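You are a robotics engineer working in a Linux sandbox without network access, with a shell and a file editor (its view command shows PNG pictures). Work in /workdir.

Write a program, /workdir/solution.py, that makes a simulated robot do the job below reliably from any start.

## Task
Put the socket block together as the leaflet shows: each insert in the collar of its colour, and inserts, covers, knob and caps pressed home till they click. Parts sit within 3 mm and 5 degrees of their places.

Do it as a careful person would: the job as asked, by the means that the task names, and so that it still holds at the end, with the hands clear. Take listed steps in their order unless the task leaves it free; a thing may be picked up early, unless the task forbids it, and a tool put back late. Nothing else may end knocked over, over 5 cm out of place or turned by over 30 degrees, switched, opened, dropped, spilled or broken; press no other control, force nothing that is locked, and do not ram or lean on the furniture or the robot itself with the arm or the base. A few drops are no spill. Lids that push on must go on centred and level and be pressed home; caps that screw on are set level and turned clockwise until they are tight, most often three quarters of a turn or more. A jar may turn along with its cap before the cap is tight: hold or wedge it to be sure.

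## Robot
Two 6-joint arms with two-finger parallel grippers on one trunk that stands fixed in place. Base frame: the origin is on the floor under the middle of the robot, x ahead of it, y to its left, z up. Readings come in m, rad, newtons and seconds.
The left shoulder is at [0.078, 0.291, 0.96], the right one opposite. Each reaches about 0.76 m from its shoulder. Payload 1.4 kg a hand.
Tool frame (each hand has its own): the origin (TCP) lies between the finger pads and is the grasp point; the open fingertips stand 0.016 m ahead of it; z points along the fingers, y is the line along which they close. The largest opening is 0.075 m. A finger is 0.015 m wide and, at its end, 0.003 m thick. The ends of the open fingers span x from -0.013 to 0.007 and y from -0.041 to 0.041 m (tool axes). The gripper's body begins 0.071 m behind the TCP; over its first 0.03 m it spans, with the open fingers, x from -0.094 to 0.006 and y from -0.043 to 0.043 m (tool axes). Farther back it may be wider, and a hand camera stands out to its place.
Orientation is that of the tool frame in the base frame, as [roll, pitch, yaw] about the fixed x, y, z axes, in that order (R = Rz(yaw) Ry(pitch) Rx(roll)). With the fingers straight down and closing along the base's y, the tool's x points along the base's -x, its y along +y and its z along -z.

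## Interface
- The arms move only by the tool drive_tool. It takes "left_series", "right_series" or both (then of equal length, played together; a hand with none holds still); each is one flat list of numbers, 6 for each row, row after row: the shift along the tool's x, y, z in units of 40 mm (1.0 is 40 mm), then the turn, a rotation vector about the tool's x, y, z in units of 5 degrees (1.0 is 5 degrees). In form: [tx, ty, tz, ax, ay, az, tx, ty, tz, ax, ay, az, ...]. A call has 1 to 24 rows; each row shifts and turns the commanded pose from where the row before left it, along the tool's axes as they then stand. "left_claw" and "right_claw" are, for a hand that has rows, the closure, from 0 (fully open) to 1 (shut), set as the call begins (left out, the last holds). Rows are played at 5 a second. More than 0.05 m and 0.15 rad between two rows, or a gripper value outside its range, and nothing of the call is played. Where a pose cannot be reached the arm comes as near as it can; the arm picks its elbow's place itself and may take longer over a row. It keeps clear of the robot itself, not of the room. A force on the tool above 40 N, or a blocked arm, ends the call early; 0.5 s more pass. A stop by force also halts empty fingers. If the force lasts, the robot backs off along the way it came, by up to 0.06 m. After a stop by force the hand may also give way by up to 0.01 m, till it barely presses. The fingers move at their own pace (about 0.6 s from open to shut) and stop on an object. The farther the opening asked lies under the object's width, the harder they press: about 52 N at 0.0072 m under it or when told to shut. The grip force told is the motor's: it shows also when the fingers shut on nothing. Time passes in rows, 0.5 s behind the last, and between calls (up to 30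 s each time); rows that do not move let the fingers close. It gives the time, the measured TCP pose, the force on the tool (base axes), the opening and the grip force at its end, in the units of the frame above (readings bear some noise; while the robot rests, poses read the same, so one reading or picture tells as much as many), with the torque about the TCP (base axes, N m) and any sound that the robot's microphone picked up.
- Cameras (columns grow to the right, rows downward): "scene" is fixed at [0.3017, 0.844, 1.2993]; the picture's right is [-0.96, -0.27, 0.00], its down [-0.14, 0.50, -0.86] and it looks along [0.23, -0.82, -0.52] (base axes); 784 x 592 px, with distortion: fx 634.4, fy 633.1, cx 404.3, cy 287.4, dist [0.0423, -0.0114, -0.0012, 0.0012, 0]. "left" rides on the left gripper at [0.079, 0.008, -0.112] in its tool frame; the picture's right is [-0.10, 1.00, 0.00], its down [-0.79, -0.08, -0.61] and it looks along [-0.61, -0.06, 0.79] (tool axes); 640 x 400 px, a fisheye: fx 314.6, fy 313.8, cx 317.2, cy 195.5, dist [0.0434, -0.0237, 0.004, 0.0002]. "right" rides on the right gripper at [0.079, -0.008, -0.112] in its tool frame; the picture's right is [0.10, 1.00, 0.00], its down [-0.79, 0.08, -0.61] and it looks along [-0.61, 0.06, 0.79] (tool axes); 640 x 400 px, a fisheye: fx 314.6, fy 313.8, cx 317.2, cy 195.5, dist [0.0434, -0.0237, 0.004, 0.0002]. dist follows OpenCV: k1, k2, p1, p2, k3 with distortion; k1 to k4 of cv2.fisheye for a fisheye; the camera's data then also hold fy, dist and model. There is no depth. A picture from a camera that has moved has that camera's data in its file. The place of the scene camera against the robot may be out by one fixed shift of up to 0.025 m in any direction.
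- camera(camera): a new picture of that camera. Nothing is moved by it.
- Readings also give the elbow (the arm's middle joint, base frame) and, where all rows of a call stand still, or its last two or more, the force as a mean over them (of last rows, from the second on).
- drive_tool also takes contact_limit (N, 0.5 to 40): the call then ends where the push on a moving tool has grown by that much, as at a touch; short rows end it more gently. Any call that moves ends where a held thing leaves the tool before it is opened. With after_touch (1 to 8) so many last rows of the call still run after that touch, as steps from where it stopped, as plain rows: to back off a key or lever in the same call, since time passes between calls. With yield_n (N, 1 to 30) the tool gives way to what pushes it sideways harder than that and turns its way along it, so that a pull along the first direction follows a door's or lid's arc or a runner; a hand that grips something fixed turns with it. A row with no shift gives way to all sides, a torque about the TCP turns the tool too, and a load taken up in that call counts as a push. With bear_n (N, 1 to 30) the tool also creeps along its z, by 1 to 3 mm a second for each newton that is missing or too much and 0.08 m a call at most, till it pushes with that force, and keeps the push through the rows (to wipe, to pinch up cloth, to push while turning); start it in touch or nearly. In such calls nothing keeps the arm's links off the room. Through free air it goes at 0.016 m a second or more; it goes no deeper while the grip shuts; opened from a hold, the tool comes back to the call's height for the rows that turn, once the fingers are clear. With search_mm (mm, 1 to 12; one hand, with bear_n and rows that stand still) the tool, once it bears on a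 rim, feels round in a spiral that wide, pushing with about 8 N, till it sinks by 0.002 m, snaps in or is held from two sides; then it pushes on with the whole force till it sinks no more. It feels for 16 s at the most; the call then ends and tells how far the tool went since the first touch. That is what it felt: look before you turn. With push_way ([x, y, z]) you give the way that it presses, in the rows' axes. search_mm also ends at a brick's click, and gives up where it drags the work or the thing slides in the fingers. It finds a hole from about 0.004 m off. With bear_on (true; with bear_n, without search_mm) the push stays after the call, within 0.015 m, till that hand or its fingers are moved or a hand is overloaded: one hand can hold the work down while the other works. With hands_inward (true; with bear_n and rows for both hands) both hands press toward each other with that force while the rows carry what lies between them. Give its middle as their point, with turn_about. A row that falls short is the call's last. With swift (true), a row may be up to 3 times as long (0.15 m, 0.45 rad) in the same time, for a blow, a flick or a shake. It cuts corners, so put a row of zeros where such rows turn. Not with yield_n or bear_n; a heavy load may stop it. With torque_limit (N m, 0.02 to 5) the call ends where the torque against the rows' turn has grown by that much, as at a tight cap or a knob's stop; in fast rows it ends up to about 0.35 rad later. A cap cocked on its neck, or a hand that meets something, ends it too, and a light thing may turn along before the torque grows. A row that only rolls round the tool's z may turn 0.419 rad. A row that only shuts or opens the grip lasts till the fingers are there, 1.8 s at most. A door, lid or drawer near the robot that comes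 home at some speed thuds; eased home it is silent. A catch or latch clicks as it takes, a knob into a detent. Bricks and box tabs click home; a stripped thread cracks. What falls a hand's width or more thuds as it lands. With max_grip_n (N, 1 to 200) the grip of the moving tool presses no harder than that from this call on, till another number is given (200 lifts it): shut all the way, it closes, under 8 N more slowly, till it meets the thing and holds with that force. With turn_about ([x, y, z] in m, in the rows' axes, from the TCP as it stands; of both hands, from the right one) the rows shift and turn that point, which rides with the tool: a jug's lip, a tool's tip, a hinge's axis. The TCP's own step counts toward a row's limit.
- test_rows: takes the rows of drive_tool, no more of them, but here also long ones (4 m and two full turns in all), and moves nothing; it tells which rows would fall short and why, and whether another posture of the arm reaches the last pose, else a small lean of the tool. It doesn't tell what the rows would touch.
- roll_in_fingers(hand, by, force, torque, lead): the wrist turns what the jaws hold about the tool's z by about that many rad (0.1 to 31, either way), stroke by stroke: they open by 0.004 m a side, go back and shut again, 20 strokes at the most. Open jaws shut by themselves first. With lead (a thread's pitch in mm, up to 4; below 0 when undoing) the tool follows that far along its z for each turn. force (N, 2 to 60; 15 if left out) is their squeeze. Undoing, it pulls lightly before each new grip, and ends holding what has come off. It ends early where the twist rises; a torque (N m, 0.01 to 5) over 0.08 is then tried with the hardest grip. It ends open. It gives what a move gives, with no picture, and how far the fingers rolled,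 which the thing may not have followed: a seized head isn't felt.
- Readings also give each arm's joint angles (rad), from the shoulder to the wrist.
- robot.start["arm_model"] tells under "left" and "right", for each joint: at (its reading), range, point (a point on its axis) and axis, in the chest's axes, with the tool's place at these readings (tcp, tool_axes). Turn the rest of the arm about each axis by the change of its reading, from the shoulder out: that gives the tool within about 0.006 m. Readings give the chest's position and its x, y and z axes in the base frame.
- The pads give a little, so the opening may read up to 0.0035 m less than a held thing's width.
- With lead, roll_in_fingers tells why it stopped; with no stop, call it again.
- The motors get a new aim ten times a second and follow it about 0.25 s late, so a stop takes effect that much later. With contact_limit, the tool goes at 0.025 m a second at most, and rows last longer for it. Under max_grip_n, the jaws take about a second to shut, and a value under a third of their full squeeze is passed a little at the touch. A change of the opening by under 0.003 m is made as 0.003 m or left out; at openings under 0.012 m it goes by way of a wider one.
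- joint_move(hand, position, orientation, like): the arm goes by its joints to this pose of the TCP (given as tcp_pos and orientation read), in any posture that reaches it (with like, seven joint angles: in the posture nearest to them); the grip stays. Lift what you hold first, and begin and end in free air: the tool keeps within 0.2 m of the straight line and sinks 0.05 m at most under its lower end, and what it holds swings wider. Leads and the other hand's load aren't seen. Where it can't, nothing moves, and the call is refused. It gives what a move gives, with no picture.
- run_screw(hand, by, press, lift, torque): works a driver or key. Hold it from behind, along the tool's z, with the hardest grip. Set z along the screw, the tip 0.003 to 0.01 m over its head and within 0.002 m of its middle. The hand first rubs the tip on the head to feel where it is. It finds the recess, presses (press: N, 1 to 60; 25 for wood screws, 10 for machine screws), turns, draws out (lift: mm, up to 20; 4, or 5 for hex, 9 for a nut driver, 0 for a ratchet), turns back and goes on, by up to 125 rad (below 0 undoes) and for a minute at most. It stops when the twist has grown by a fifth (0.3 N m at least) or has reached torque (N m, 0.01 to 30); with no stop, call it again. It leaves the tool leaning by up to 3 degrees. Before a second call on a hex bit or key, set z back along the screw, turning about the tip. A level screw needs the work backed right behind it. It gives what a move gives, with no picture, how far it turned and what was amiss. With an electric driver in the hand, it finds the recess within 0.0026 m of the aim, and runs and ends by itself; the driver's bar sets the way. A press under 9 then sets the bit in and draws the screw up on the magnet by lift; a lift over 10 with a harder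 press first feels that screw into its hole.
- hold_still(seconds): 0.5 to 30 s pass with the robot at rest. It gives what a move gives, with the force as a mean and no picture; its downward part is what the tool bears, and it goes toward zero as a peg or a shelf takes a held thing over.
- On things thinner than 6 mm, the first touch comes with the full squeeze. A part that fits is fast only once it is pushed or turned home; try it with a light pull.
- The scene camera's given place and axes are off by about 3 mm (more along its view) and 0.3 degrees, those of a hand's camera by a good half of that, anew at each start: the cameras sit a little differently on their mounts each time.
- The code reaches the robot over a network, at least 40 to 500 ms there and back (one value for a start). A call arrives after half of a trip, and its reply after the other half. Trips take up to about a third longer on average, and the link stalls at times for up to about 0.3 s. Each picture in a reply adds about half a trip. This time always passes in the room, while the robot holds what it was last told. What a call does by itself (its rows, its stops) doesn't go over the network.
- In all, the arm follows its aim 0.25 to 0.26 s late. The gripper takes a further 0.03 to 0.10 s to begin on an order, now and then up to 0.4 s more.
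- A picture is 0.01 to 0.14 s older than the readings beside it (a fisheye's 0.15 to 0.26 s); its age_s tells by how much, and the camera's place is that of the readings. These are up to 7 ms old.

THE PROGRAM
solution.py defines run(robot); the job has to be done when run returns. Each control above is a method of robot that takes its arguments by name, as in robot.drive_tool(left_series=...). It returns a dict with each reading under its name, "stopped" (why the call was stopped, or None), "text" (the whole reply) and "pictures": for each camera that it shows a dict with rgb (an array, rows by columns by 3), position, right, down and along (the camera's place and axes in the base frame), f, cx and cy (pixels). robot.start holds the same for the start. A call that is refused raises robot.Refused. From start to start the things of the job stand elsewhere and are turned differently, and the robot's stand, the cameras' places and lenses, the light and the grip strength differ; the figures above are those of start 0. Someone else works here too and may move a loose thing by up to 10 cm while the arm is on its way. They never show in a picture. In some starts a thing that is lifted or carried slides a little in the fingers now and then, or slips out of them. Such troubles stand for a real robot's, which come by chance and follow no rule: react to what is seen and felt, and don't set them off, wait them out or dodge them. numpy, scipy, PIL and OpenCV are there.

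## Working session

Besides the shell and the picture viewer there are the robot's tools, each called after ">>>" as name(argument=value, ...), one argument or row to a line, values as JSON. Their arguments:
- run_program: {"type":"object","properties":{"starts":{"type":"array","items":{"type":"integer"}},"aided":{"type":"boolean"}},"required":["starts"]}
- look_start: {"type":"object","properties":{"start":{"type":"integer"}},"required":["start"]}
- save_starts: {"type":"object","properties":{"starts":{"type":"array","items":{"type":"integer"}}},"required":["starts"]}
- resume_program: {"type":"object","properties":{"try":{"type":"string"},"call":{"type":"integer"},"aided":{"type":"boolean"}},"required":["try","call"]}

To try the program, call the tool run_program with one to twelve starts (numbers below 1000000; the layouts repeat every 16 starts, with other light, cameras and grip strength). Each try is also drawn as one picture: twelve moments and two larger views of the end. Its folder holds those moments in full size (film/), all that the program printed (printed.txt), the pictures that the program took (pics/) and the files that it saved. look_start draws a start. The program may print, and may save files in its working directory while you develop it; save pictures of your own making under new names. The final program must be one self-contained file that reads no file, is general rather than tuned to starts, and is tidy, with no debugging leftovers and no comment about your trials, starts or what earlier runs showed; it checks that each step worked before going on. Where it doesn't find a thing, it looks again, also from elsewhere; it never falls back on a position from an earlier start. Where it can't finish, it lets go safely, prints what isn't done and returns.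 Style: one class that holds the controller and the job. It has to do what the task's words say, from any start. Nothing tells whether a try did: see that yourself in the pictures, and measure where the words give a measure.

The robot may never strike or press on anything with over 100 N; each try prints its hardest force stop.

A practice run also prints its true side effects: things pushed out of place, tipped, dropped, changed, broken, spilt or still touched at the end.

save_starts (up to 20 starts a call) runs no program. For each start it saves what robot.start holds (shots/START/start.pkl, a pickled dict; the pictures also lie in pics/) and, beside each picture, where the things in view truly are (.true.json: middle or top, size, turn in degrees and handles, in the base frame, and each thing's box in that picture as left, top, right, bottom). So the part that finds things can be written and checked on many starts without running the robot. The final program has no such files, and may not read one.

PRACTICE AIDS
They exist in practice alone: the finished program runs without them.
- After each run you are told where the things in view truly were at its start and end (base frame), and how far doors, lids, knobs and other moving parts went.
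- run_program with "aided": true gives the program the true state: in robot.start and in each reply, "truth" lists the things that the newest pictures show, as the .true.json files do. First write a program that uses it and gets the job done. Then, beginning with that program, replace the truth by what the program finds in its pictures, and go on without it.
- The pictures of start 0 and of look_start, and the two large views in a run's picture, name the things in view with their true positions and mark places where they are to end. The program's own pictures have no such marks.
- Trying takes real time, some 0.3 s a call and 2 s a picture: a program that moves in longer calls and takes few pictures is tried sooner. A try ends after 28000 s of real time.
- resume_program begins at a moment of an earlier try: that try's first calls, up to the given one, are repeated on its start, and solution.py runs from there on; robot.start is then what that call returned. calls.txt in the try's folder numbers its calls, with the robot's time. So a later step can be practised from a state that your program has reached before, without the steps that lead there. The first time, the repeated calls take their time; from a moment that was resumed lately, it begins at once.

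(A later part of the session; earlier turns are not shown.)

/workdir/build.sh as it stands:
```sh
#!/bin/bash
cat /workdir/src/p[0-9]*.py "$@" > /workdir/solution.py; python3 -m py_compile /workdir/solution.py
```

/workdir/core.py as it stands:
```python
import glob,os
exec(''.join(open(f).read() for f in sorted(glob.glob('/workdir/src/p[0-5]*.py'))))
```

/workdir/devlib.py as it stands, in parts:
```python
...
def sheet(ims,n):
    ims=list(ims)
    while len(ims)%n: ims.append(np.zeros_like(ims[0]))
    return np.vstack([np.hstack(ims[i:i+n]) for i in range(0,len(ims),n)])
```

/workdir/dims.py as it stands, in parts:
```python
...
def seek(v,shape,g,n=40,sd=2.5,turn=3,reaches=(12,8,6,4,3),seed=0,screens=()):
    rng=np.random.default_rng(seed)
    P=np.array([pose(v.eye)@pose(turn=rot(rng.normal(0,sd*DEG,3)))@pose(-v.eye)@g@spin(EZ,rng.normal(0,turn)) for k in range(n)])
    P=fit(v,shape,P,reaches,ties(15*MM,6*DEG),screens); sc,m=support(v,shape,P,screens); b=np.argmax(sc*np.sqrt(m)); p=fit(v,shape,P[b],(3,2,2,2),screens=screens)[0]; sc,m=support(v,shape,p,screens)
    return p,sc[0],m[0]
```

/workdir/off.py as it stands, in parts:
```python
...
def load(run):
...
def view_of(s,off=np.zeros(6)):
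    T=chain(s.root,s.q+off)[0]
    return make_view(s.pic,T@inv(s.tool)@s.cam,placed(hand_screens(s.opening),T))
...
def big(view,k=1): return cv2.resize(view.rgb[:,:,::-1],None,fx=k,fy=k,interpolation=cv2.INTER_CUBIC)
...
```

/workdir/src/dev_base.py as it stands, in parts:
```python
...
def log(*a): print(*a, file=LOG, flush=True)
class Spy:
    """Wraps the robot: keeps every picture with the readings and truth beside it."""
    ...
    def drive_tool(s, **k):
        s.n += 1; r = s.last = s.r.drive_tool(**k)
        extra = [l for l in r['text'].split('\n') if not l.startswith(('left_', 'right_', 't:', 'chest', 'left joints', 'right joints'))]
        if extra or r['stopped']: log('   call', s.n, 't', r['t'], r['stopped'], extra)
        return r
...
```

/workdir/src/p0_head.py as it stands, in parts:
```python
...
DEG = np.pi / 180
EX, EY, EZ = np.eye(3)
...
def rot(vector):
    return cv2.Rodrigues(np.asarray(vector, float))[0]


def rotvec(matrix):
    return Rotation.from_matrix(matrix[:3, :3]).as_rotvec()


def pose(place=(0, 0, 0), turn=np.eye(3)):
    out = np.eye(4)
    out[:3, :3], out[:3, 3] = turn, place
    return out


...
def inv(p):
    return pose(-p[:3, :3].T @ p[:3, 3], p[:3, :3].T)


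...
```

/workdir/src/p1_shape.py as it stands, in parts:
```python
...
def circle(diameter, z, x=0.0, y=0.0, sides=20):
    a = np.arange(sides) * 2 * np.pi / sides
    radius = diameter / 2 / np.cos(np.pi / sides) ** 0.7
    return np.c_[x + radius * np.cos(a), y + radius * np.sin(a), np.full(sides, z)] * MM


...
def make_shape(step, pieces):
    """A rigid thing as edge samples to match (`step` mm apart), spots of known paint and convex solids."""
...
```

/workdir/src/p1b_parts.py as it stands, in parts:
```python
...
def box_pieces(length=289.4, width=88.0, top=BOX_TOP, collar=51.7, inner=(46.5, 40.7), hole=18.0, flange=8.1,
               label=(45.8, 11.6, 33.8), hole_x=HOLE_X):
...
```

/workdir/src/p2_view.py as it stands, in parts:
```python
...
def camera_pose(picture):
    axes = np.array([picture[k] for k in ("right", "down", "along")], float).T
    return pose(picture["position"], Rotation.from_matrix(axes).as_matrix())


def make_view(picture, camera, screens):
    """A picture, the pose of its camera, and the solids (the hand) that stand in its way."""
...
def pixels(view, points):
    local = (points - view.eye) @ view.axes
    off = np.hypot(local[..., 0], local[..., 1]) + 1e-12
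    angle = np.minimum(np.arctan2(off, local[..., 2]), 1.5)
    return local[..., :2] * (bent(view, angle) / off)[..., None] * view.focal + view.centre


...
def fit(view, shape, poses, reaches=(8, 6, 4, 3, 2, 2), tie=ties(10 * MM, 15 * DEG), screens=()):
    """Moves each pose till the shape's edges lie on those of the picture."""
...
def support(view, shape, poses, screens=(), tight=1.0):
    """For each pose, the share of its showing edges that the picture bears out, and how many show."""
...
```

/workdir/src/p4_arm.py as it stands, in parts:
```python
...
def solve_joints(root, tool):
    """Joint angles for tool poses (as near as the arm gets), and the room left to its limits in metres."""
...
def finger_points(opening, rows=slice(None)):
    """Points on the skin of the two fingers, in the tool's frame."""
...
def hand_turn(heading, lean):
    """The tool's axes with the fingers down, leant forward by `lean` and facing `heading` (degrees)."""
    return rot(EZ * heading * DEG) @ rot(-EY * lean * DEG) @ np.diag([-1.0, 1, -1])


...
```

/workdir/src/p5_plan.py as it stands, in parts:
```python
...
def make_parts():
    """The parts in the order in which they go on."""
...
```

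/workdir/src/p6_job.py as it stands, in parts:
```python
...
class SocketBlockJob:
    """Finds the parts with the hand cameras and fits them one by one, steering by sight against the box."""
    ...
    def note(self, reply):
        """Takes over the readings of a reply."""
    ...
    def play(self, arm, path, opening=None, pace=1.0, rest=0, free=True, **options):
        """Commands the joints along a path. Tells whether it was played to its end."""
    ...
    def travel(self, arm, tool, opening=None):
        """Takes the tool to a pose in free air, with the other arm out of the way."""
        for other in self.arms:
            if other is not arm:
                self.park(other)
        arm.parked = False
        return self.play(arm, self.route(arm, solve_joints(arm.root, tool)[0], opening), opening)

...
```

View /workdir/v/s.png

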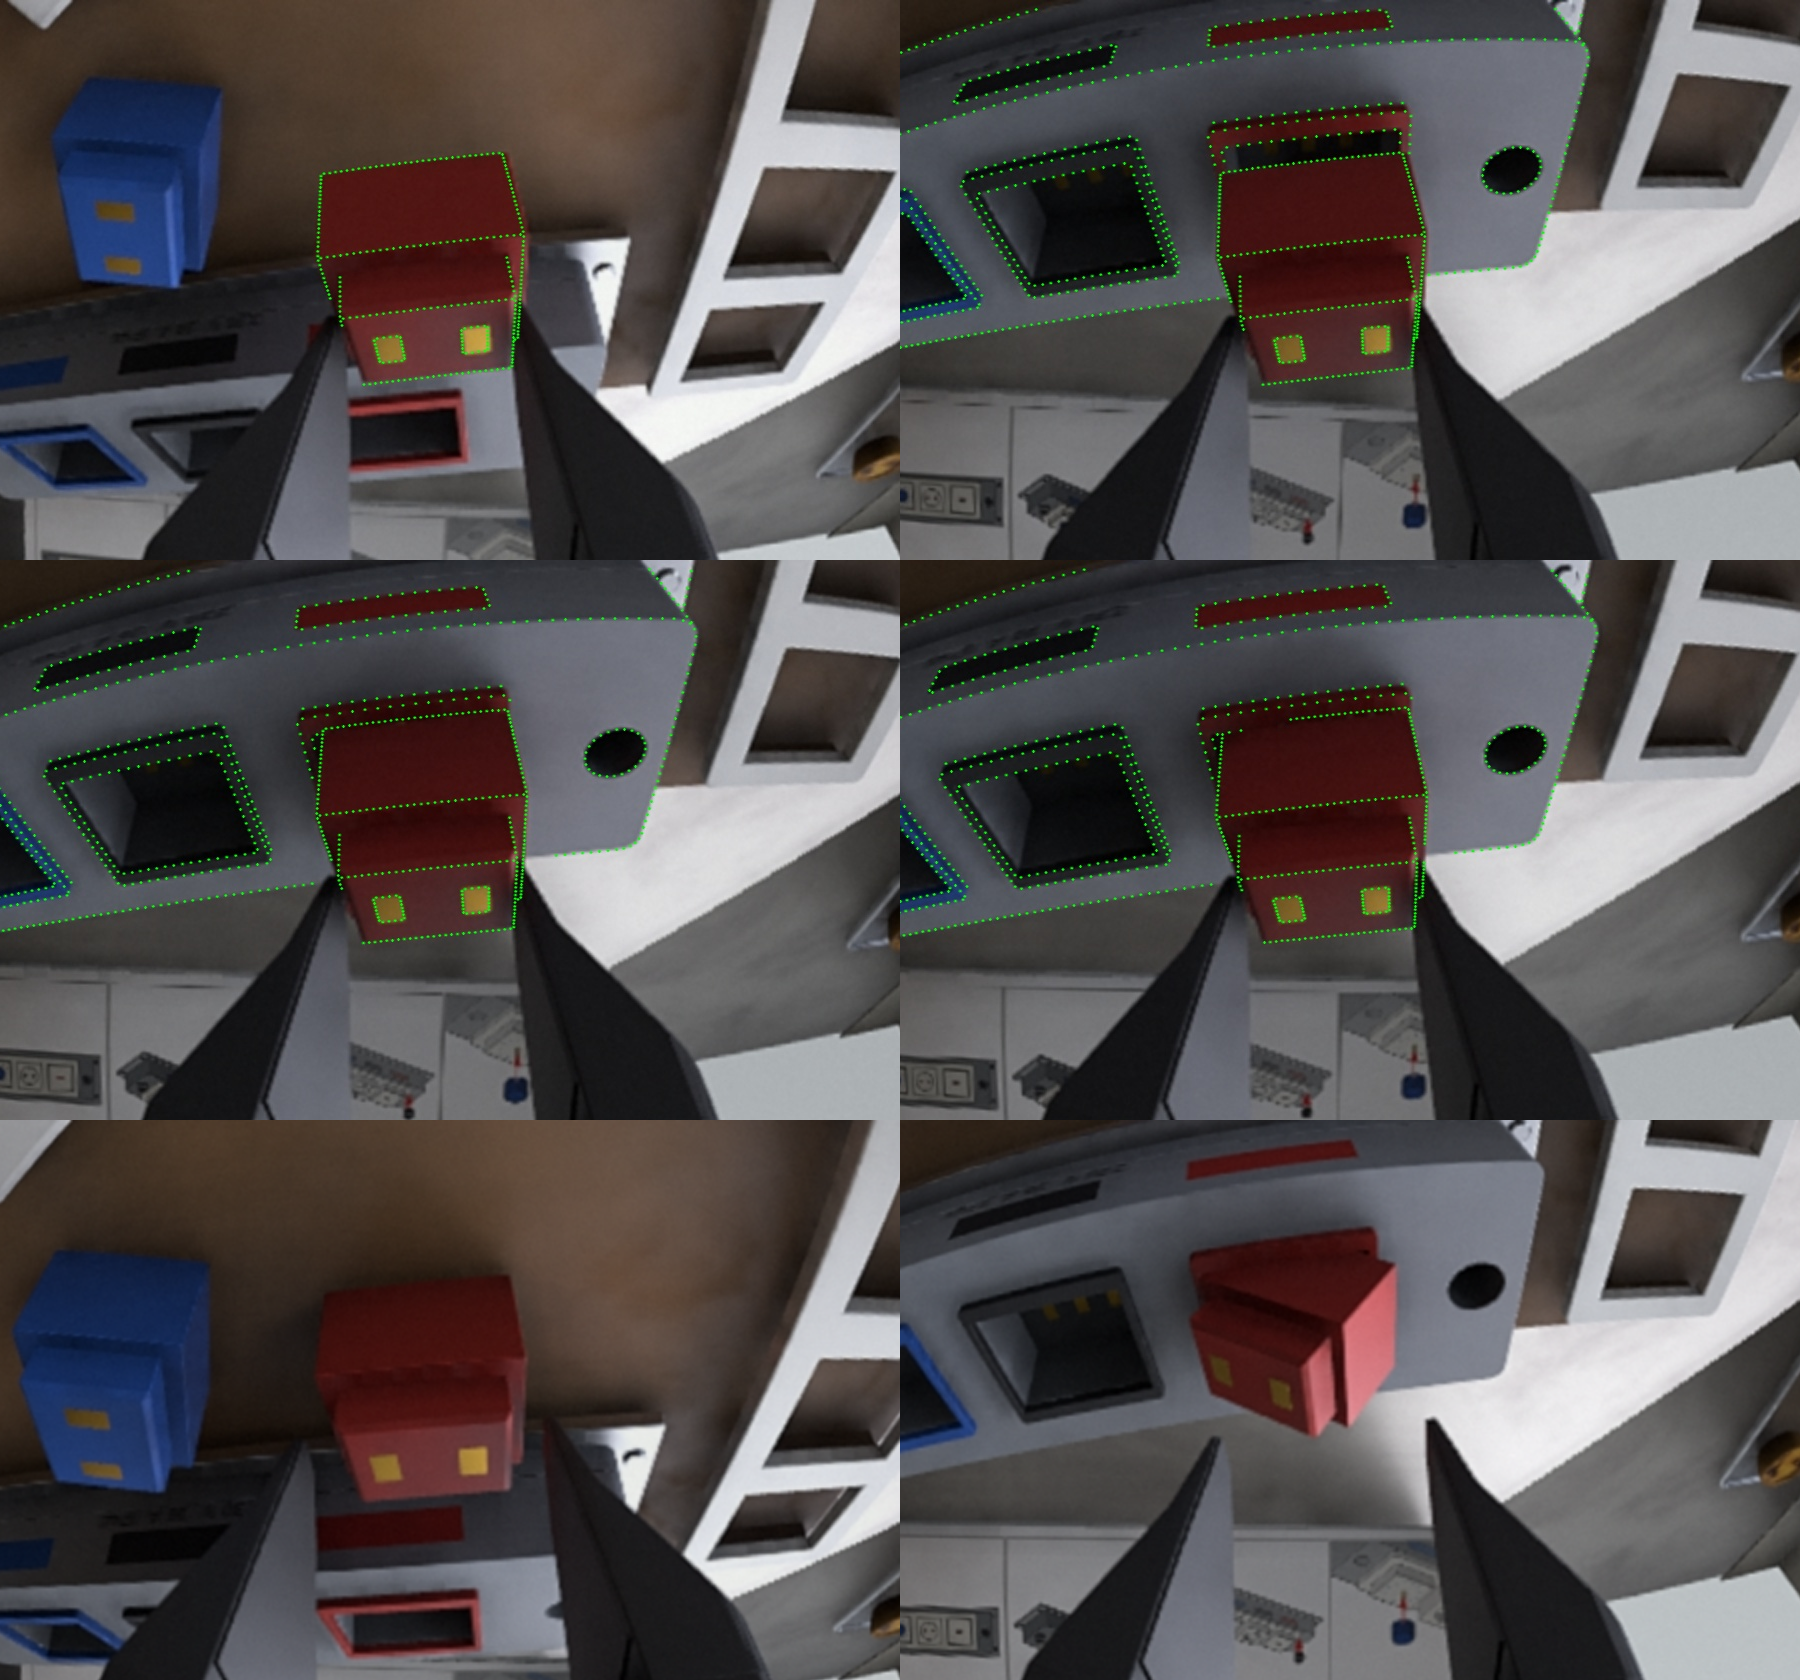

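```bash
cd /workdir && cat > t3.py <<'E'
from dims import *
st,S=load(sys.argv[1]); BOX=make_shape(3,box_pieces()); R=make_shape(7,box_pieces())
tb=[t for t in st['truth'] if t['name']=='wall box'][0]
g=pose(tb['centre'],rot(EZ*tb['yaw']*DEG))@pose((0,0,-.0255)); p=g; first=True
for s in S:
    if not s.tag.startswith('hover'): continue
    v=view_of(s); p,sc,n=seek(v,R,p,n=40 if first else 8,sd=2.5 if first else .7); first=False; p=fit(v,BOX,p,(3,2,2,2))[0]
    true=g@inv(p)@s.tool; q=solve_joints(s.root,true)[0]
    print(s.n,'%.2f'%sc,'read',np.degrees(s.q),'true-read',np.degrees(q-s.q),(true[:3,3]-s.tool[:3,3])*1000,s.pic['age_s'])
E
python3 t3.py runs/008_start12
```

```text
18 0.84 read [-35.34  45.13  62.93  55.86  14.75 -33.84] true-read [ 1.02  1.38 -1.81  3.6  -0.53  1.78] [-3.43 12.42 -4.08] 0.213
21 0.83 read [-35.94  45.8   67.69  47.58  15.08 -35.19] true-read [ 1.01  1.42 -1.96  3.78 -0.58  1.81] [-3.25 12.37 -4.63] 0.203
23 0.83 read [-36.34  45.97  67.1   48.69  16.45 -36.42] true-read [ 1.02  1.39 -1.88  3.73 -0.62  1.83] [-3.41 12.5  -4.63] 0.205
25 0.83 read [-36.83  46.68  65.66  49.92  17.3  -37.43] true-read [ 0.98  1.4  -1.83  3.66 -0.57  1.77] [-3.49 12.38 -4.88] 0.186
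27 0.80 read [-36.47  46.63  67.05  48.81  17.07 -36.74] true-read [ 1.05  1.39 -1.75  3.63 -0.66  1.86] [-3.56 12.8  -5.09] 0.198
29 0.82 read [-36.51  44.66  68.5   48.17  16.52 -36.88] true-read [ 0.99  1.36 -1.76  3.64 -0.57  1.79] [-3.53 12.38 -4.96] 0.186
31 0.84 read [-36.57  47.22  64.65  50.98  16.94 -37.18] true-read [ 1.02  1.48 -2.02  3.8  -0.56  1.8 ] [-3.24 12.6  -4.54] 0.194
33 0.82 read [-36.6   46.85  65.6   49.88  17.76 -37.47] true-read [ 1.    1.45 -1.88  3.67 -0.62  1.81] [-3.46 12.38 -5.05] 0.206
35 0.84 read [-36.42  45.96  66.3   49.26  16.76 -36.85] true-read [ 1.01  1.38 -1.81  3.66 -0.6   1.81] [-3.47 12.53 -4.97] 0.21
37 0.82 read [-36.32  45.97  67.83  47.67  16.73 -36.34] true-read [ 1.06  1.42 -1.84  3.68 -0.62  1.87] [-3.22 12.81 -5.11] 0.212
39 0.81 read [-36.31  46.08  68.25  47.13  16.72 -36.33] true-read [ 1.06  1.44 -1.92  3.73 -0.65  1.86] [-3.17 12.63 -4.94] 0.181
41 0.81 read [-36.33  46.09  68.56  46.72  16.79 -36.31] true-read [ 1.08  1.33 -1.77  3.65 -0.59  1.87] [-3.15 13.07 -4.76] 0.193
43 0.82 read [-36.32  45.82  69.19  46.1   16.75 -36.24] true-read [ 1.07  1.26 -1.79  3.73 -0.58  1.86] [-3.23 13.07 -4.16] 0.205
45 0.81 read [-36.35  45.89  69.23  46.    16.76 -36.27] true-read [ 1.06  1.22 -1.84  3.84 -0.57  1.85] [-3.36 13.05 -3.64] 0.197
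47 0.82 read [-36.39  45.87  69.41  45.73  16.81 -36.18] true-read [ 1.14  1.12 -1.75  3.8  -0.63  1.92] [-3.15 13.61 -3.26] 0.189
49 0.82 read [-36.48  45.87  69.33  45.94  16.7  -36.18] true-read [ 1.19  1.19 -1.8   3.7  -0.46  1.92] [-2.14 14.07 -3.46] 0.21
51 0.81 read [-36.55  46.29  68.75  46.55  16.6  -36.31] true-read [ 1.23  1.11 -1.86  3.72 -0.31  1.91] [-1.44 14.54 -2.38] 0.192
53 0.82 read [-36.71  46.69  68.35  46.81  16.56 -36.36] true-read [ 1.34  0.93 -1.79  3.69 -0.14  1.93] [-0.54 15.73 -1.09] 0.184
55 0.82 read [-37.02  47.13  67.8   47.26  17.17 -36.86] true-read [ 1.34  0.91 -1.94  3.77  0.04  1.92] [ 0.1  15.94 -0.13] 0.199
57 0.82 read [-37.22  47.51  67.49  47.68  17.42 -36.91] true-read [ 1.43  0.74 -1.93  3.66  0.15  1.93] [ 1.32 16.42  1.41] 0.184
61 0.80 read [-37.2   46.36  63.17  54.28  18.1  -37.05] true-read [ 1.25  1.41 -1.63  3.51 -0.42  1.8 ] [-2.34 14.88 -5.38] 0.187
```

```bash
cd /workdir && cat > t4.py <<'E'
from dims import *
st,S=load(sys.argv[1]); part=make_parts()[1]; G=None
for s in S:
    if not s.tag.startswith('hover'): continue
    v=view_of(s)
    if G is None:
        g=[t for t in part.grips.tool if abs(np.degrees(np.arccos(-t[2,2]))-20)<1 and abs(t[0,1])>.9 and t[2,0]<0][0]; G=inv(g)
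        p,sc,n=seek(v,part.rough,s.tool@G,sd=1); G=inv(s.tool)@p; G0=G
    p=fit(v,part.shape,s.tool@G,(4,3,2,2))[0]; G=inv(s.tool)@p; d=inv(G0)@G
    print(s.n,'%.2f'%support(v,part.shape,p)[0][0],d[:3,3]*1000,np.degrees(rotvec(d)),'y axis',G[:3,0],G[:3,3]*1000)
E
python3 t4.py runs/008_start12
cat > src/dev_id.py <<'E'
np.set_printoptions(precision=2)
def run(robot):
    r=Spy(robot); J=SocketBlockJob(r); arm=J.arms[0]
    goal=pose((0.56,0.05,0.87),hand_turn(0,35)); q=solve_joints(arm.root,goal)[0]; log(np.degrees(q))
    J.travel(arm,goal); D=DEG
    def go(path,tag,rest=0):
        J.play(arm,path,rest=rest,free=False); log(tag,'cmd',np.degrees(arm.sent-q),'read',np.degrees(arm.read-q),'lead',np.degrees(arm.sent-arm.read),(arm.tool[:3,3]-goal[:3,3])*1000)
    way=np.array([1,1,1,-1,1,1.]); rng=np.random.default_rng(0)
    for n in (1,4,10):
        for k in range(4):
            back=-way*np.array([1,1.8,1.8,1.8,1.5,1.5])*D*rng.uniform(1,1.4,6)
            go([q+back,q+back]+[q+back*(1-(i+1)/n) for i in range(n)],f'ramp{n}')
        go([],'  wait',2)
    for k in range(4):
        back=-way*np.array([1,1.8,1.8,1.8,1.5,1.5])*D*rng.uniform(1,1.4,6)
        go([q+back,q+back]+[q+back*s for s in (.6,.35,.18,.08,.03,0)],f'ease')
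    for k in range(1,11): go([q+way*k*0.05*D],'inc')
    for k in range(1,18): go([q+way*(0.5-k*0.1)*D],'dec')
    for k in range(4):
        back=way*np.array([.5,1.2,1.2,1.2,.8,.8])*D*rng.uniform(1,1.4,6)*rng.choice([-1,1],6)
        go([q+back*(1-i/12)*(-1)**i for i in range(13)],f'dither')
    for k in range(4):
        back=way*np.array([.5,1.2,1.2,1.2,.8,.8])*D*rng.uniform(1,1.4,6)*rng.choice([-1,1],6)
        go([q+back*(1-i/20)*np.cos(i*np.pi/2) for i in range(21)],f'dither2')
E
./build.sh src/dev_base.py src/dev_id.py
```

```text
18 0.71 [ 0.12 -0.19  0.28] [ 0.22 -0.09 -0.06] y axis [-0.   -1.   -0.03] [14.66 -3.05 48.79]
21 0.69 [-0.4  -0.51  0.38] [0.31 0.22 0.5 ] y axis [-0.01 -1.   -0.02] [14.93 -2.53 48.6 ]
23 0.70 [-0.3  -0.14  0.27] [ 0.14 -0.13 -0.14] y axis [-0.   -1.   -0.03] [14.63 -2.63 48.83]
25 0.72 [-0.08 -0.61  0.87] [ 0.46 -0.17  0.01] y axis [-0.   -1.   -0.03] [14.84 -2.83 48.09]
27 0.69 [ 0.15 -0.37  0.65] [ 0.44 -0.22 -0.45] y axis [ 0.   -1.   -0.03] [14.7  -3.07 48.38]
29 0.71 [-0.26 -0.2   0.37] [0.3  0.01 0.02] y axis [-0.   -1.   -0.02] [14.64 -2.67 48.71]
31 0.71 [-0.2  -0.34  0.03] [ 0.11 -0.13 -0.29] y axis [ 0.   -1.   -0.03] [14.9  -2.74 48.98]
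33 0.72 [-0.06 -0.07  0.29] [ 0.19 -0.17 -0.38] y axis [ 0.   -1.   -0.03] [14.55 -2.87 48.83]
35 0.72 [-0.16 -0.4   0.46] [0.38 0.12 0.28] y axis [-0.01 -1.   -0.02] [14.8  -2.76 48.55]
37 0.71 [ 0.02 -0.5   0.28] [0.33 0.15 0.12] y axis [-0.   -1.   -0.02] [14.96 -2.94 48.68]
39 0.68 [0.63 0.2  0.5 ] [ 0.93 -1.26 -1.27] y axis [ 0.01 -1.   -0.05] [14.22 -3.56 48.71]
41 0.68 [ 0.46 -2.23  0.82] [-0.76 -0.46 -0.46] y axis [ 0.   -1.   -0.04] [16.37 -3.36 47.54]
43 0.67 [ 0.32 -2.53  0.94] [-0.88 -0.29 -0.06] y axis [-0.   -1.   -0.03] [16.6  -3.22 47.32]
45 0.66 [ 0.13 -2.2   1.04] [-0.86 -0.38 -0.39] y axis [ 0.   -1.   -0.03] [16.27 -3.03 47.35]
47 0.67 [ 0.28 -2.7   1.05] [-1.42 -0.2  -0.03] y axis [-0.   -1.   -0.03] [16.72 -3.17 47.15]
49 0.67 [ 0.1  -2.74  1.05] [-1.54 -0.11  0.26] y axis [-0.01 -1.   -0.03] [16.76 -2.99 47.14]
51 0.67 [ 0.1  -2.44  1.07] [-1.55 -0.08  0.18] y axis [-0.01 -1.   -0.03] [16.47 -3.   47.23]
53 0.67 [ 0.05 -2.38  1.18] [-1.33 -0.12  0.16] y axis [-0.01 -1.   -0.03] [16.38 -2.95 47.16]
55 0.66 [-0.16 -2.47  0.96] [-1.46 -0.25 -0.4 ] y axis [ 0.   -1.   -0.03] [16.54 -2.73 47.34]
57 0.67 [ 0.05 -2.46  1.13] [-1.79 -0.02  0.48] y axis [-0.01 -1.   -0.02] [16.47 -2.95 47.17]
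61 0.14 [ 0.08 -0.61  0.13] [ 0.28 -1.11  2.37] y axis [-0.05 -1.   -0.03] [15.11 -3.02 48.78]
```

>>> run_program(
  starts=[12],
  aided=true,
)

```text
start 12: the program ran to its end; ended at 98 s after 56 calls; force stops 0; side effects: none; picture: runs/009_start12/film.png
truly, at the start (base frame, m): wall box middle [0.477, -0.039, 0.777], turned -90.0 degrees; cover frame middle [0.415, 0.184, 0.765], turned 0.0 degrees; switch insert middle [0.389, 0.049, 0.773], turned -90.0 degrees; socket insert middle [0.378, -0.329, 0.761], turned -56.0 degrees; timer insert middle [0.369, -0.026, 0.773], turned -21.0 degrees; switch cover middle [0.281, -0.022, 0.76], turned 26.0 degrees; socket cover middle [0.251, 0.065, 0.759], turned 104.0 degrees; timer cover middle [0.512, -0.287, 0.761], turned -71.0 degrees; timer knob middle [0.284, -0.262, 0.76], turned -142.0 degrees; blanking cap middle [0.335, -0.211, 0.763], turned -72.0 degrees; blanking cap middle [0.272, -0.215, 0.763], turned -105.0 degrees; brown parts board middle [0.403, -0.024, 0.751], turned -90.0 degrees
truly, at the end (base frame, m): wall box middle [0.477, -0.039, 0.777], turned -90.0 degrees; cover frame middle [0.415, 0.184, 0.765], turned 0.0 degrees; switch insert middle [0.389, 0.049, 0.773], turned -90.0 degrees; socket insert middle [0.378, -0.329, 0.761], turned -56.0 degrees; timer insert middle [0.369, -0.026, 0.773], turned -21.0 degrees; switch cover middle [0.281, -0.022, 0.76], turned 26.0 degrees; socket cover middle [0.251, 0.065, 0.759], turned 104.0 degrees; timer cover middle [0.512, -0.287, 0.761], turned -71.0 degrees; timer knob middle [0.284, -0.262, 0.76], turned -142.0 degrees; blanking cap middle [0.335, -0.211, 0.763], turned -72.0 degrees; blanking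 cap middle [0.272, -0.215, 0.763], turned -105.0 degrees; brown parts board middle [0.403, -0.024, 0.751], turned -90.0 degrees; socket block leaflet middle [0.764, -0.085, 0.873], turned -107.0 degrees; tart middle [0.6, 0.382, 0.754], turned -99.0 degrees; tart middle [0.516, 0.383, 0.754], turned 147.0 degrees; baking tray middle [0.6, 0.424, 0.744], turned 90.0 degrees
```

```bash
cd /workdir && cat runs/009_start12/dev.log | sed 's/cmd \[[^]]*\] //'
```

```text
[-29.55  48.89  63.69  36.07  16.43 -24.91]
ramp1 read [-0.21 -0.64 -1.17  0.44 -0.47 -0.37] lead [ 0.21  0.64  1.17 -0.44  0.47  0.37] [ 2.40 -5.60 12.10]
ramp1 read [-0.36  0.22 -2.37  1.25 -0.20 -0.39] lead [ 0.36 -0.22  2.37 -1.25  0.20  0.39] [ 2.90 -6.70 10.00]
ramp1 read [-0.32 -0.05 -1.01  0.22 -0.34 -0.42] lead [ 0.32  0.05  1.01 -0.22  0.34  0.42] [ 1.50 -5.90  6.00]
ramp1 read [-0.38  0.09 -0.02 -0.16 -0.45 -0.36] lead [ 0.38 -0.09  0.02  0.16  0.45  0.36] [-1.70 -5.10 -0.60]
  wait read [-0.37  0.05  0.12 -0.27 -0.46 -0.35] lead [ 0.37 -0.05 -0.12  0.27  0.46  0.35] [-1.80 -4.90 -0.90]
ramp4 read [-0.36 -0.84  0.87 -0.28 -0.33 -0.63] lead [ 0.36  0.84 -0.87  0.28  0.33  0.63] [-3.40 -3.70  3.00]
ramp4 read [-0.24 -1.00  0.48 -0.39 -0.48 -0.43] lead [ 0.24  1.00 -0.48  0.39  0.48  0.43] [-0.90 -4.10  7.00]
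ramp4 read [-0.30 -1.03  0.04 -0.07 -0.27 -0.24] lead [ 0.30  1.03 -0.04  0.07  0.27  0.24] [-0.20 -4.30  9.50]
ramp4 read [-0.34 -0.88  0.07  0.26 -0.15 -0.43] lead [ 0.34  0.88 -0.07 -0.26  0.15  0.43] [-1.70 -3.70  7.40]
  wait read [-0.31 -0.79 -0.11  0.46 -0.22 -0.44] lead [ 0.31  0.79  0.11 -0.46  0.22  0.44] [-1.70 -3.60  7.30]
ramp10 read [-0.32 -1.06  0.26 -0.13 -0.25 -0.30] lead [ 0.32  1.06 -0.26  0.13  0.25  0.30] [-0.90 -4.10  8.50]
ramp10 read [-0.28 -0.75  0.13  0.25 -0.35 -0.34] lead [ 0.28  0.75 -0.13 -0.25  0.35  0.34] [-2.00 -3.40  5.80]
ramp10 read [-0.11 -0.78 -0.54  0.46 -0.51 -0.43] lead [ 0.11  0.78  0.54 -0.46  0.51  0.43] [ 0.50 -3.50  9.60]
ramp10 read [-0.31 -0.87  0.09  0.41 -0.19 -0.46] lead [ 0.31  0.87 -0.09 -0.41  0.19  0.46] [-2.20 -3.20  6.90]
  wait read [-0.31 -0.87  0.09  0.41 -0.19 -0.46] lead [ 0.31  0.87 -0.09 -0.41  0.19  0.46] [-2.20 -3.20  6.90]
ease read [-0.23 -0.74  0.11  0.15 -0.44 -0.13] lead [ 0.23  0.74 -0.11 -0.15  0.44  0.13] [-1.50 -3.30  5.90]
ease read [-0.10 -0.83  0.17  0.23 -0.60 -0.12] lead [ 0.10  0.83 -0.17 -0.23  0.60  0.12] [-1.50 -2.30  6.20]
ease read [-0.23 -0.59 -0.17  0.22 -0.41 -0.11] lead [ 0.23  0.59  0.17 -0.22  0.41  0.11] [-0.80 -3.60  6.00]
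ease read [-0.24 -0.48 -0.25  0.25 -0.29 -0.32] lead [ 0.24  0.48  0.25 -0.25  0.29  0.32] [-0.60 -3.50  5.50]
inc read [-0.12 -0.52  0.00  0.11 -0.41 -0.15] lead [ 0.17  0.57  0.05 -0.16  0.46  0.20] [-0.70 -2.40  4.50]
inc read [-0.11 -0.56  0.55 -0.30 -0.33 -0.17] lead [ 0.21  0.66 -0.45  0.20  0.43  0.27] [-1.30 -1.70  2.30]
inc read [-0.01 -0.55  1.10 -0.59 -0.33 -0.07] lead [ 0.16  0.70 -0.95  0.44  0.48  0.22] [-2.10 -0.10 -0.60]
inc read [ 0.15 -0.51  0.82 -0.22 -0.34  0.07] lead [ 0.05  0.71 -0.62  0.02  0.54  0.13] [-1.60  1.50  0.10]
inc read [ 0.14 -0.48  0.84 -0.27 -0.33  0.06] lead [ 0.11  0.73 -0.59  0.02  0.58  0.19] [-1.60  1.40 -0.20]
inc read [ 0.15 -0.55  0.98 -0.40 -0.19  0.08] lead [ 0.15  0.85 -0.68  0.10  0.49  0.22] [-1.40  1.90 -0.10]
inc read [ 0.33 -0.52  0.93 -0.40 -0.23  0.24] lead [ 0.02  0.87 -0.58  0.05  0.58  0.11] [-0.50  3.40 -0.10]
inc read [ 0.33 -0.53  1.00 -0.45 -0.23  0.24] lead [ 0.07  0.93 -0.60  0.05  0.63  0.16] [-0.60  3.40 -0.30]
inc read [ 0.34 -0.52  1.00 -0.47 -0.24  0.25] lead [ 0.11  0.97 -0.55  0.02  0.69  0.20] [-0.50  3.50 -0.40]
inc read [ 0.29 -0.39  0.84 -0.27  0.39  0.22] lead [ 0.21  0.89 -0.34 -0.23  0.11  0.28] [-0.20  4.80 -0.70]
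dec read [ 0.34 -0.47  0.98 -0.64  0.31  0.24] lead [ 0.06  0.87 -0.58  0.24  0.09  0.16] [ 0.70  4.60 -0.30]
dec read [ 0.29 -0.56  1.21 -0.80  0.27  0.31] lead [ 0.01  0.86 -0.91  0.50  0.03 -0.01] [ 0.20  4.30 -0.60]
dec read [ 0.20 -0.40  0.90 -0.57  0.26  0.26] lead [-0.00  0.60 -0.70  0.37 -0.06 -0.06] [ 0.10  3.30 -0.50]
dec read [ 0.26 -0.31 -0.11  0.27  0.11  0.28] lead [-0.16  0.41  0.21 -0.37 -0.01 -0.18] [1.20 2.80 3.20]
dec read [ 0.22 -0.46  0.03  0.13  0.07  0.29] lead [-0.22  0.46 -0.03 -0.13 -0.07 -0.29] [1.10 2.30 4.00]
dec read [ 0.01 -0.40  0.17  0.19  0.23  0.19] lead [-0.11  0.30 -0.27 -0.09 -0.33 -0.29] [-0.50  1.30  2.50]
dec read [ 0.02 -0.43 -0.14  0.27  0.08  0.12] lead [-0.22  0.23 -0.06 -0.07 -0.28 -0.32] [0.40 0.40 4.50]
dec read [-0.05 -0.50 -0.12  0.33  0.12  0.06] lead [-0.25  0.20 -0.18 -0.03 -0.42 -0.36] [-0.10 -0.10  4.90]
dec read [-0.20 -0.34 -0.48  0.60 -0.02 -0.08] lead [-0.20 -0.06  0.08 -0.20 -0.38 -0.32] [-0.60 -2.00  5.10]
dec read [-0.27 -0.52 -0.03  0.33 -0.03 -0.23] lead [-0.23  0.02 -0.47  0.17 -0.47 -0.27] [-1.50 -2.40  4.50]
dec read [-0.31 -0.53 -0.09  0.33 -0.56 -0.14] lead [-0.29 -0.07 -0.51  0.27 -0.04 -0.46] [-2.10 -4.20  4.70]
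dec read [-0.41 -0.46 -0.22  0.55 -0.53 -0.22] lead [-0.29 -0.24 -0.48  0.15 -0.17 -0.48] [-2.80 -4.90  4.60]
dec read [-0.57 -0.53 -0.58  0.82 -0.56 -0.46] lead [-0.23 -0.27 -0.22 -0.02 -0.24 -0.34] [-3.00 -6.90  6.90]
dec read [-0.66 -0.54 -0.56  0.78 -0.62 -0.52] lead [-0.24 -0.36 -0.34  0.12 -0.28 -0.38] [-3.40 -7.90  6.90]
dec read [-0.78 -0.51 -0.62  0.84 -0.56 -0.64] lead [-0.22 -0.49 -0.38  0.16 -0.44 -0.36] [-3.90 -8.90  6.90]
dec read [-0.90 -0.81 -0.14  0.64 -0.59 -0.82] lead [-0.20 -0.29 -0.96  0.46 -0.51 -0.28] [-5.30 -9.70  7.20]
dec read [-0.85 -0.74 -0.39  0.88 -0.99 -0.94] lead [-0.35 -0.46 -0.81  0.32 -0.21 -0.26] [ -5.50 -10.40   7.50]
dither read [ 0.15 -0.74  1.89 -0.86 -0.07 -0.03] lead [-0.15  0.74 -1.89  0.86  0.07  0.03] [-3.10  3.20 -2.90]
dither read [ 0.14 -0.56  0.50  0.05  0.01  0.04] lead [-0.14  0.56 -0.50 -0.05 -0.01 -0.04] [-0.80  2.10  2.20]
dither read [ 0.15 -0.48  0.99 -0.66  0.13  0.09] lead [-0.15  0.48 -0.99  0.66 -0.13 -0.09] [-0.30  2.30 -0.30]
dither read [ 0.08 -0.17  0.09 -0.02  0.09  0.02] lead [-0.08  0.17 -0.09  0.02 -0.09 -0.02] [0.40 1.00 1.10]
dither2 read [ 0.17 -0.23  0.45 -0.02 -0.12  0.12] lead [-0.17  0.23 -0.45  0.02  0.12 -0.12] [-0.80  2.10 -0.50]
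dither2 read [-0.00 -0.29  0.98 -0.66  0.07  0.02] lead [ 0.00  0.29 -0.98  0.66 -0.07 -0.02] [-1.20  0.90 -2.00]
dither2 read [ 0.18 -0.13  1.01 -0.37 -0.17  0.09] lead [-0.18  0.13 -1.01  0.37  0.17 -0.09] [-2.00  2.70 -4.20]
dither2 read [ 0.24 -0.31  0.45  0.15 -0.19  0.04] lead [-0.24  0.31 -0.45 -0.15  0.19 -0.04] [-1.10  2.70 -0.10]
```

```bash
cd /workdir && cat > src/dev_id.py <<'E'
np.set_printoptions(precision=2)
def run(robot):
    r=Spy(robot); J=SocketBlockJob(r); arm=J.arms[0]
    goal=pose((0.56,0.05,0.87),hand_turn(0,35)); q=solve_joints(arm.root,goal)[0]; log(np.degrees(q))
    J.travel(arm,goal); D=DEG
    def out(tag): log(tag,J.reply['t'],'read',np.degrees(arm.read-q),np.degrees(np.array(J.reply['left_joint angles'])[[0,1,3,4,5,6]]-q0),(arm.tool[:3,3]-goal[:3,3])*1000)
    q0=np.array(J.reply['left_joint angles'])[[0,1,3,4,5,6]]
    def raw(rows,tag,**k):
        J.note(r.drive_tool(left_series=np.ravel(rows).tolist(),**k)); out(tag)
    for k in range(4): raw([np.zeros(6)],'zero')
    for k in range(8): raw([np.array([0,0,1e-4,0,0,0])],'tiny')
    for k in range(3): raw([np.zeros(6)],'zero')
    dn=np.r_[goal[:3,:3].T@(-EZ*0.5/40),0,0,0]
    for k in range(12): raw([dn],'down.5')
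    for k in range(6): raw([dn/4]*4,'down.5/4')
    for k in range(6): raw([dn],'down.5cl',contact_limit=30)
    for k in range(4):
        J.note(r.joint_move(hand='left',position=goal[:3,3].tolist(),orientation=Rotation.from_matrix(goal[:3,:3]).as_euler('xyz').tolist())); out('jm'); 
    log(J.reply['text'])
E
./build.sh src/dev_base.py src/dev_id.py
```

```text
(no output)
```

>>> run_program(
  starts=[12],
  aided=true,
)

```text
start 12: the program ran to its end; ended at 46 s after 45 calls; force stops 0; side effects: none; picture: runs/010_start12/film.png
truly, at the start (base frame, m): wall box middle [0.477, -0.039, 0.777], turned -90.0 degrees; cover frame middle [0.415, 0.184, 0.765], turned 0.0 degrees; switch insert middle [0.389, 0.049, 0.773], turned -90.0 degrees; socket insert middle [0.378, -0.329, 0.761], turned -56.0 degrees; timer insert middle [0.369, -0.026, 0.773], turned -21.0 degrees; switch cover middle [0.281, -0.022, 0.76], turned 26.0 degrees; socket cover middle [0.251, 0.065, 0.759], turned 104.0 degrees; timer cover middle [0.512, -0.287, 0.761], turned -71.0 degrees; timer knob middle [0.284, -0.262, 0.76], turned -142.0 degrees; blanking cap middle [0.335, -0.211, 0.763], turned -72.0 degrees; blanking cap middle [0.272, -0.215, 0.763], turned -105.0 degrees; brown parts board middle [0.403, -0.024, 0.751], turned -90.0 degrees
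truly, at the end (base frame, m): wall box middle [0.477, -0.039, 0.777], turned -90.0 degrees; cover frame middle [0.415, 0.184, 0.765], turned 0.0 degrees; switch insert middle [0.389, 0.049, 0.773], turned -90.0 degrees; socket insert middle [0.378, -0.329, 0.761], turned -56.0 degrees; timer insert middle [0.369, -0.026, 0.773], turned -21.0 degrees; switch cover middle [0.281, -0.022, 0.76], turned 26.0 degrees; socket cover middle [0.251, 0.065, 0.759], turned 104.0 degrees; timer cover middle [0.512, -0.287, 0.761], turned -71.0 degrees; timer knob middle [0.284, -0.262, 0.76], turned -142.0 degrees; blanking cap middle [0.335, -0.211, 0.763], turned -72.0 degrees; blanking cap middle [0.272, -0.215, 0.763], turned -105.0 degrees; brown parts board middle [0.403, -0.024, 0.751], turned -90.0 degrees; socket block leaflet middle [0.764, -0.085, 0.873], turned -107.0 degrees; tart middle [0.6, 0.382, 0.754], turned -99.0 degrees; tart middle [0.516, 0.383, 0.754], turned 147.0 degrees; baking tray middle [0.6, 0.424, 0.744], turned 90.0 degrees
```

```bash
cd /workdir && cat runs/010_start12/dev.log | cut -c1-170 | head -52
```

```text
[-29.55  48.89  63.69  36.07  16.43 -24.91]
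zero 5.0 read [-0.13 -0.68  0.14  0.46 -0.39 -0.31] [ 0.00  0.00  0.00 -0.11  0.00  0.00] [-2.30 -1.70  4.60]
zero 5.9 read [-0.13 -0.67  0.16  0.45 -0.39 -0.31] [ 0.00  0.00 -0.06 -0.11  0.00  0.00] [-2.30 -1.70  4.50]
zero 6.8 read [-0.12 -0.66  0.14  0.45 -0.40 -0.29] [ 0.00  0.11 -0.06 -0.11  0.00  0.00] [-2.20 -1.60  4.50]
zero 7.7 read [-0.12 -0.66  0.14  0.45 -0.40 -0.29] [ 0.00  0.11 -0.06 -0.11  0.00  0.00] [-2.20 -1.60  4.50]
tiny 8.5 read [-0.13 -0.63  0.08  0.51 -0.34 -0.31] [ 0.00  0.11 -0.06 -0.11  0.00  0.00] [-2.20 -1.60  4.50]
tiny 9.4 read [-0.13 -0.63  0.08  0.51 -0.34 -0.31] [ 0.00  0.11 -0.06 -0.11  0.00  0.00] [-2.20 -1.60  4.50]
tiny 10.2 read [-0.13 -0.63  0.08  0.51 -0.34 -0.31] [ 0.00  0.11 -0.06 -0.11  0.00  0.00] [-2.20 -1.60  4.50]
tiny 11.1 read [-0.13 -0.63  0.10  0.49 -0.34 -0.31] [ 0.00  0.11 -0.06 -0.11  0.00  0.00] [-2.20 -1.60  4.40]
tiny 12.0 read [-0.13 -0.60  0.05  0.50 -0.34 -0.31] [ 0.00  0.11 -0.06 -0.11  0.00  0.00] [-2.10 -1.60  4.40]
tiny 12.9 read [-0.13 -0.60  0.05  0.50 -0.34 -0.31] [ 0.00  0.11 -0.06 -0.11  0.00  0.00] [-2.10 -1.60  4.40]
tiny 13.7 read [-0.13 -0.60  0.05  0.50 -0.34 -0.31] [ 0.00  0.11 -0.06 -0.11  0.00  0.00] [-2.10 -1.60  4.40]
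tiny 14.6 read [-0.13 -0.60  0.05  0.50 -0.34 -0.31] [ 0.00  0.11 -0.06 -0.11  0.00  0.00] [-2.10 -1.60  4.40]
zero 15.5 read [-0.13 -0.60  0.07  0.49 -0.34 -0.31] [ 0.00  0.11 -0.06 -0.11  0.00  0.00] [-2.10 -1.60  4.30]
zero 16.4 read [-0.13 -0.60  0.07  0.49 -0.34 -0.31] [ 0.00  0.11 -0.06 -0.11  0.00  0.00] [-2.10 -1.60  4.30]
zero 17.2 read [-0.13 -0.60  0.07  0.49 -0.34 -0.31] [ 0.00  0.11 -0.06 -0.11  0.00  0.00] [-2.10 -1.60  4.30]
down.5 18.1 read [-0.11 -0.59  0.07  0.47 -0.35 -0.29] [ 0.00  0.11 -0.06 -0.11  0.11  0.00] [-2.00 -1.50  4.20]
down.5 19.0 read [-0.04 -0.57  0.21  0.30 -0.39 -0.23] [-0.06  0.23 -0.06 -0.23  0.00 -0.11] [-1.70 -0.90  3.50]
down.5 19.9 read [-0.05 -0.56  0.17  0.33 -0.38 -0.24] [-0.06  0.23 -0.06 -0.23  0.11 -0.11] [-1.70 -1.00  3.60]
down.5 20.7 read [-0.06 -0.50  0.08  0.30 -0.25 -0.27] [-0.06  0.23 -0.06 -0.29  0.00 -0.11] [-1.20 -1.00  3.70]
down.5 21.6 read [-0.06 -0.50  0.08  0.30 -0.25 -0.27] [-0.06  0.23 -0.06 -0.29  0.11 -0.11] [-1.20 -1.00  3.70]
down.5 22.5 read [-0.09 -0.60  0.26 -0.09 -0.31 -0.26] [-0.06  0.23 -0.06 -0.52  0.11 -0.11] [-0.70 -1.80  4.10]
down.5 23.5 read [-0.06 -0.49  0.23 -0.22 -0.29 -0.31] [-0.06  0.23  0.11 -0.80  0.11 -0.11] [-0.10 -1.80  3.50]
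down.5 24.4 read [-0.08 -0.48  0.45 -0.42 -0.23 -0.33] [-0.06  0.23  0.23 -0.92  0.11 -0.11] [-0.30 -1.70  2.40]
down.5 25.3 read [-0.05 -0.51  0.52 -0.49 -0.30 -0.21] [-0.06  0.23  0.23 -0.92  0.11 -0.11] [-0.30 -1.60  2.40]
down.5 26.1 read [-0.10 -0.49  0.74 -0.72 -0.28 -0.26] [ 0.00  0.29  0.52 -1.20  0.11 -0.11] [-0.60 -1.90  1.30]
down.5 27.0 read [-0.08 -0.51  0.82 -0.79 -0.29 -0.24] [-0.06  0.29  0.52 -1.20  0.11 -0.11] [-0.60 -1.70  1.10]
down.5 27.9 read [-0.08 -0.51  0.82 -0.79 -0.29 -0.24] [-0.06  0.29  0.52 -1.20  0.11 -0.11] [-0.60 -1.70  1.10]
down.5/4 29.4 read [-0.11 -0.44  0.86 -0.90 -0.27 -0.26] [ 0.00  0.29  0.69 -1.43  0.11 -0.11] [-0.60 -2.00  0.30]
down.5/4 30.9 read [-0.13 -0.42  1.38 -1.18 -0.29 -0.31] [ 0.00  0.29  1.20 -1.72  0.11 -0.11] [-1.90 -1.60 -2.50]
down.5/4 32.4 read [-0.11 -0.42  1.41 -1.21 -0.30 -0.29] [ 0.00  0.29  1.20 -1.72  0.11 -0.11] [-1.80 -1.40 -2.60]
down.5/4 33.8 read [-0.09 -0.40  1.54 -1.49 -0.30 -0.33] [ 0.00  0.29  1.32 -2.01  0.11 -0.11] [-1.30 -1.50 -3.10]
down.5/4 35.3 read [-0.09 -0.35  1.48 -1.44 -0.20 -0.34] [-0.06  0.29  1.43 -2.01  0.11 -0.11] [-1.20 -1.20 -3.30]
down.5/4 36.8 read [-0.09 -0.35  1.50 -1.46 -0.20 -0.34] [-0.06  0.29  1.43 -2.12  0.11 -0.11] [-1.20 -1.20 -3.40]
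down.5cl 37.6 read [-0.09 -0.34  1.51 -1.48 -0.20 -0.34] [-0.06  0.29  1.43 -2.12  0.11 -0.11] [-1.20 -1.20 -3.50]
down.5cl 38.5 read [-0.07 -0.30  1.43 -1.39 -0.26 -0.29] [-0.06  0.29  1.43 -2.12  0.11 -0.11] [-1.20 -1.20 -3.50]
down.5cl 39.5 read [-0.05 -0.36  1.55 -1.52 -0.25 -0.26] [-0.06  0.29  1.43 -2.12  0.11 -0.11] [-1.10 -1.00 -3.50]
down.5cl 40.3 read [-0.07 -0.38  1.62 -1.72 -0.29 -0.23] [-0.06  0.40  1.43 -2.23  0.11 -0.11] [-0.80 -1.50 -3.40]
down.5cl 41.2 read [-0.09 -0.33  1.62 -1.77 -0.28 -0.25] [-0.06  0.40  1.43 -2.29  0.11 -0.11] [-0.80 -1.70 -3.80]
down.5cl 42.1 read [-0.04 -0.40  2.36 -2.24 -0.28 -0.26] [-0.06  0.29  2.12 -2.69  0.11 -0.11] [-1.90 -0.50 -6.80]
jm 43.0 read [-0.07 -0.48  0.73 -0.54 -0.30 -0.24] [-0.06  0.29  0.40 -1.03  0.11 -0.11] [-1.10 -1.30  0.90]
jm 43.9 read [-0.09 -0.46  0.65 -0.47 -0.28 -0.25] [-0.06  0.29  0.40 -1.03  0.11 -0.11] [-1.10 -1.50  1.10]
jm 44.8 read [-0.09 -0.46  0.65 -0.47 -0.28 -0.25] [-0.06  0.29  0.40 -1.03  0.11 -0.11] [-1.10 -1.50  1.10]
jm 45.6 read [-0.09 -0.46  0.65 -0.47 -0.28 -0.25] [-0.06  0.29  0.40 -1.03  0.11 -0.11] [-1.10 -1.50  1.10]
t: 45.6
left_tcp_pos: [0.5589, 0.0485, 0.8711]
left_orientation: [-3.131, 0.613, -3.136]
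left_contact_force: [-2.7, 1.5, -0.4]
left_ft_torque: [-0.02, -0.01, 0.02]
left_grip_width: 0.075
left_grip_force: 0.1
left_joint angles: [0.517, 0.846, 0.0, 1.122, 0.621, 1.854, 0.44]
```

```bash
cd /workdir && cat > t5.py <<'E'
from off import *
ims=[]
for s in (0,3,12,7):
    st=pickle.load(open(f'shots/{s}/start.pkl','rb'))
    for h in ('left',):
        p=st['pictures'][h]; T=pose(st[h+'_tcp_pos'],Rotation.from_euler('xyz',st[h+'_orientation']).as_matrix())
        c=inv(T)@camera_pose(p); v=make_view(p,c,[])
        print(s,h,c[:3,3]*1000,np.degrees(rotvec(c)),p['f'],p['cx'],p['cy'],st[h+'_grip_width'])
        k=3; im=big(v,k); im=np.clip((im/255.)**.6*255,0,255).astype(np.uint8)
        for f in finger_points(st[h+'_grip_width']):
            for u in pixels(v,f): cv2.circle(im,(int((u[0]+.5)*k),int((u[1]+.5)*k)),2,(0,0,255),-1)
        ims.append(im[125*k:345*k,120*k:540*k])
cv2.imwrite('v/s.png',sheet(ims[:3],1))
E
python3 t5.py
```

```text
0 left [  79.82    8.28 -112.76] [-28.4  -31.43  91.81] 314.6 317.2 195.5 0.075
3 left [  79.48    7.61 -112.91] [-28.38 -31.3   91.71] 314.6 317.2 195.5 0.0749
12 left [  79.19    6.38 -112.92] [-28.44 -31.31  91.72] 314.6 317.2 195.5 0.075
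7 left [  79.11    6.52 -112.65] [-28.45 -31.36  91.83] 314.6 317.2 195.5 0.0752
```

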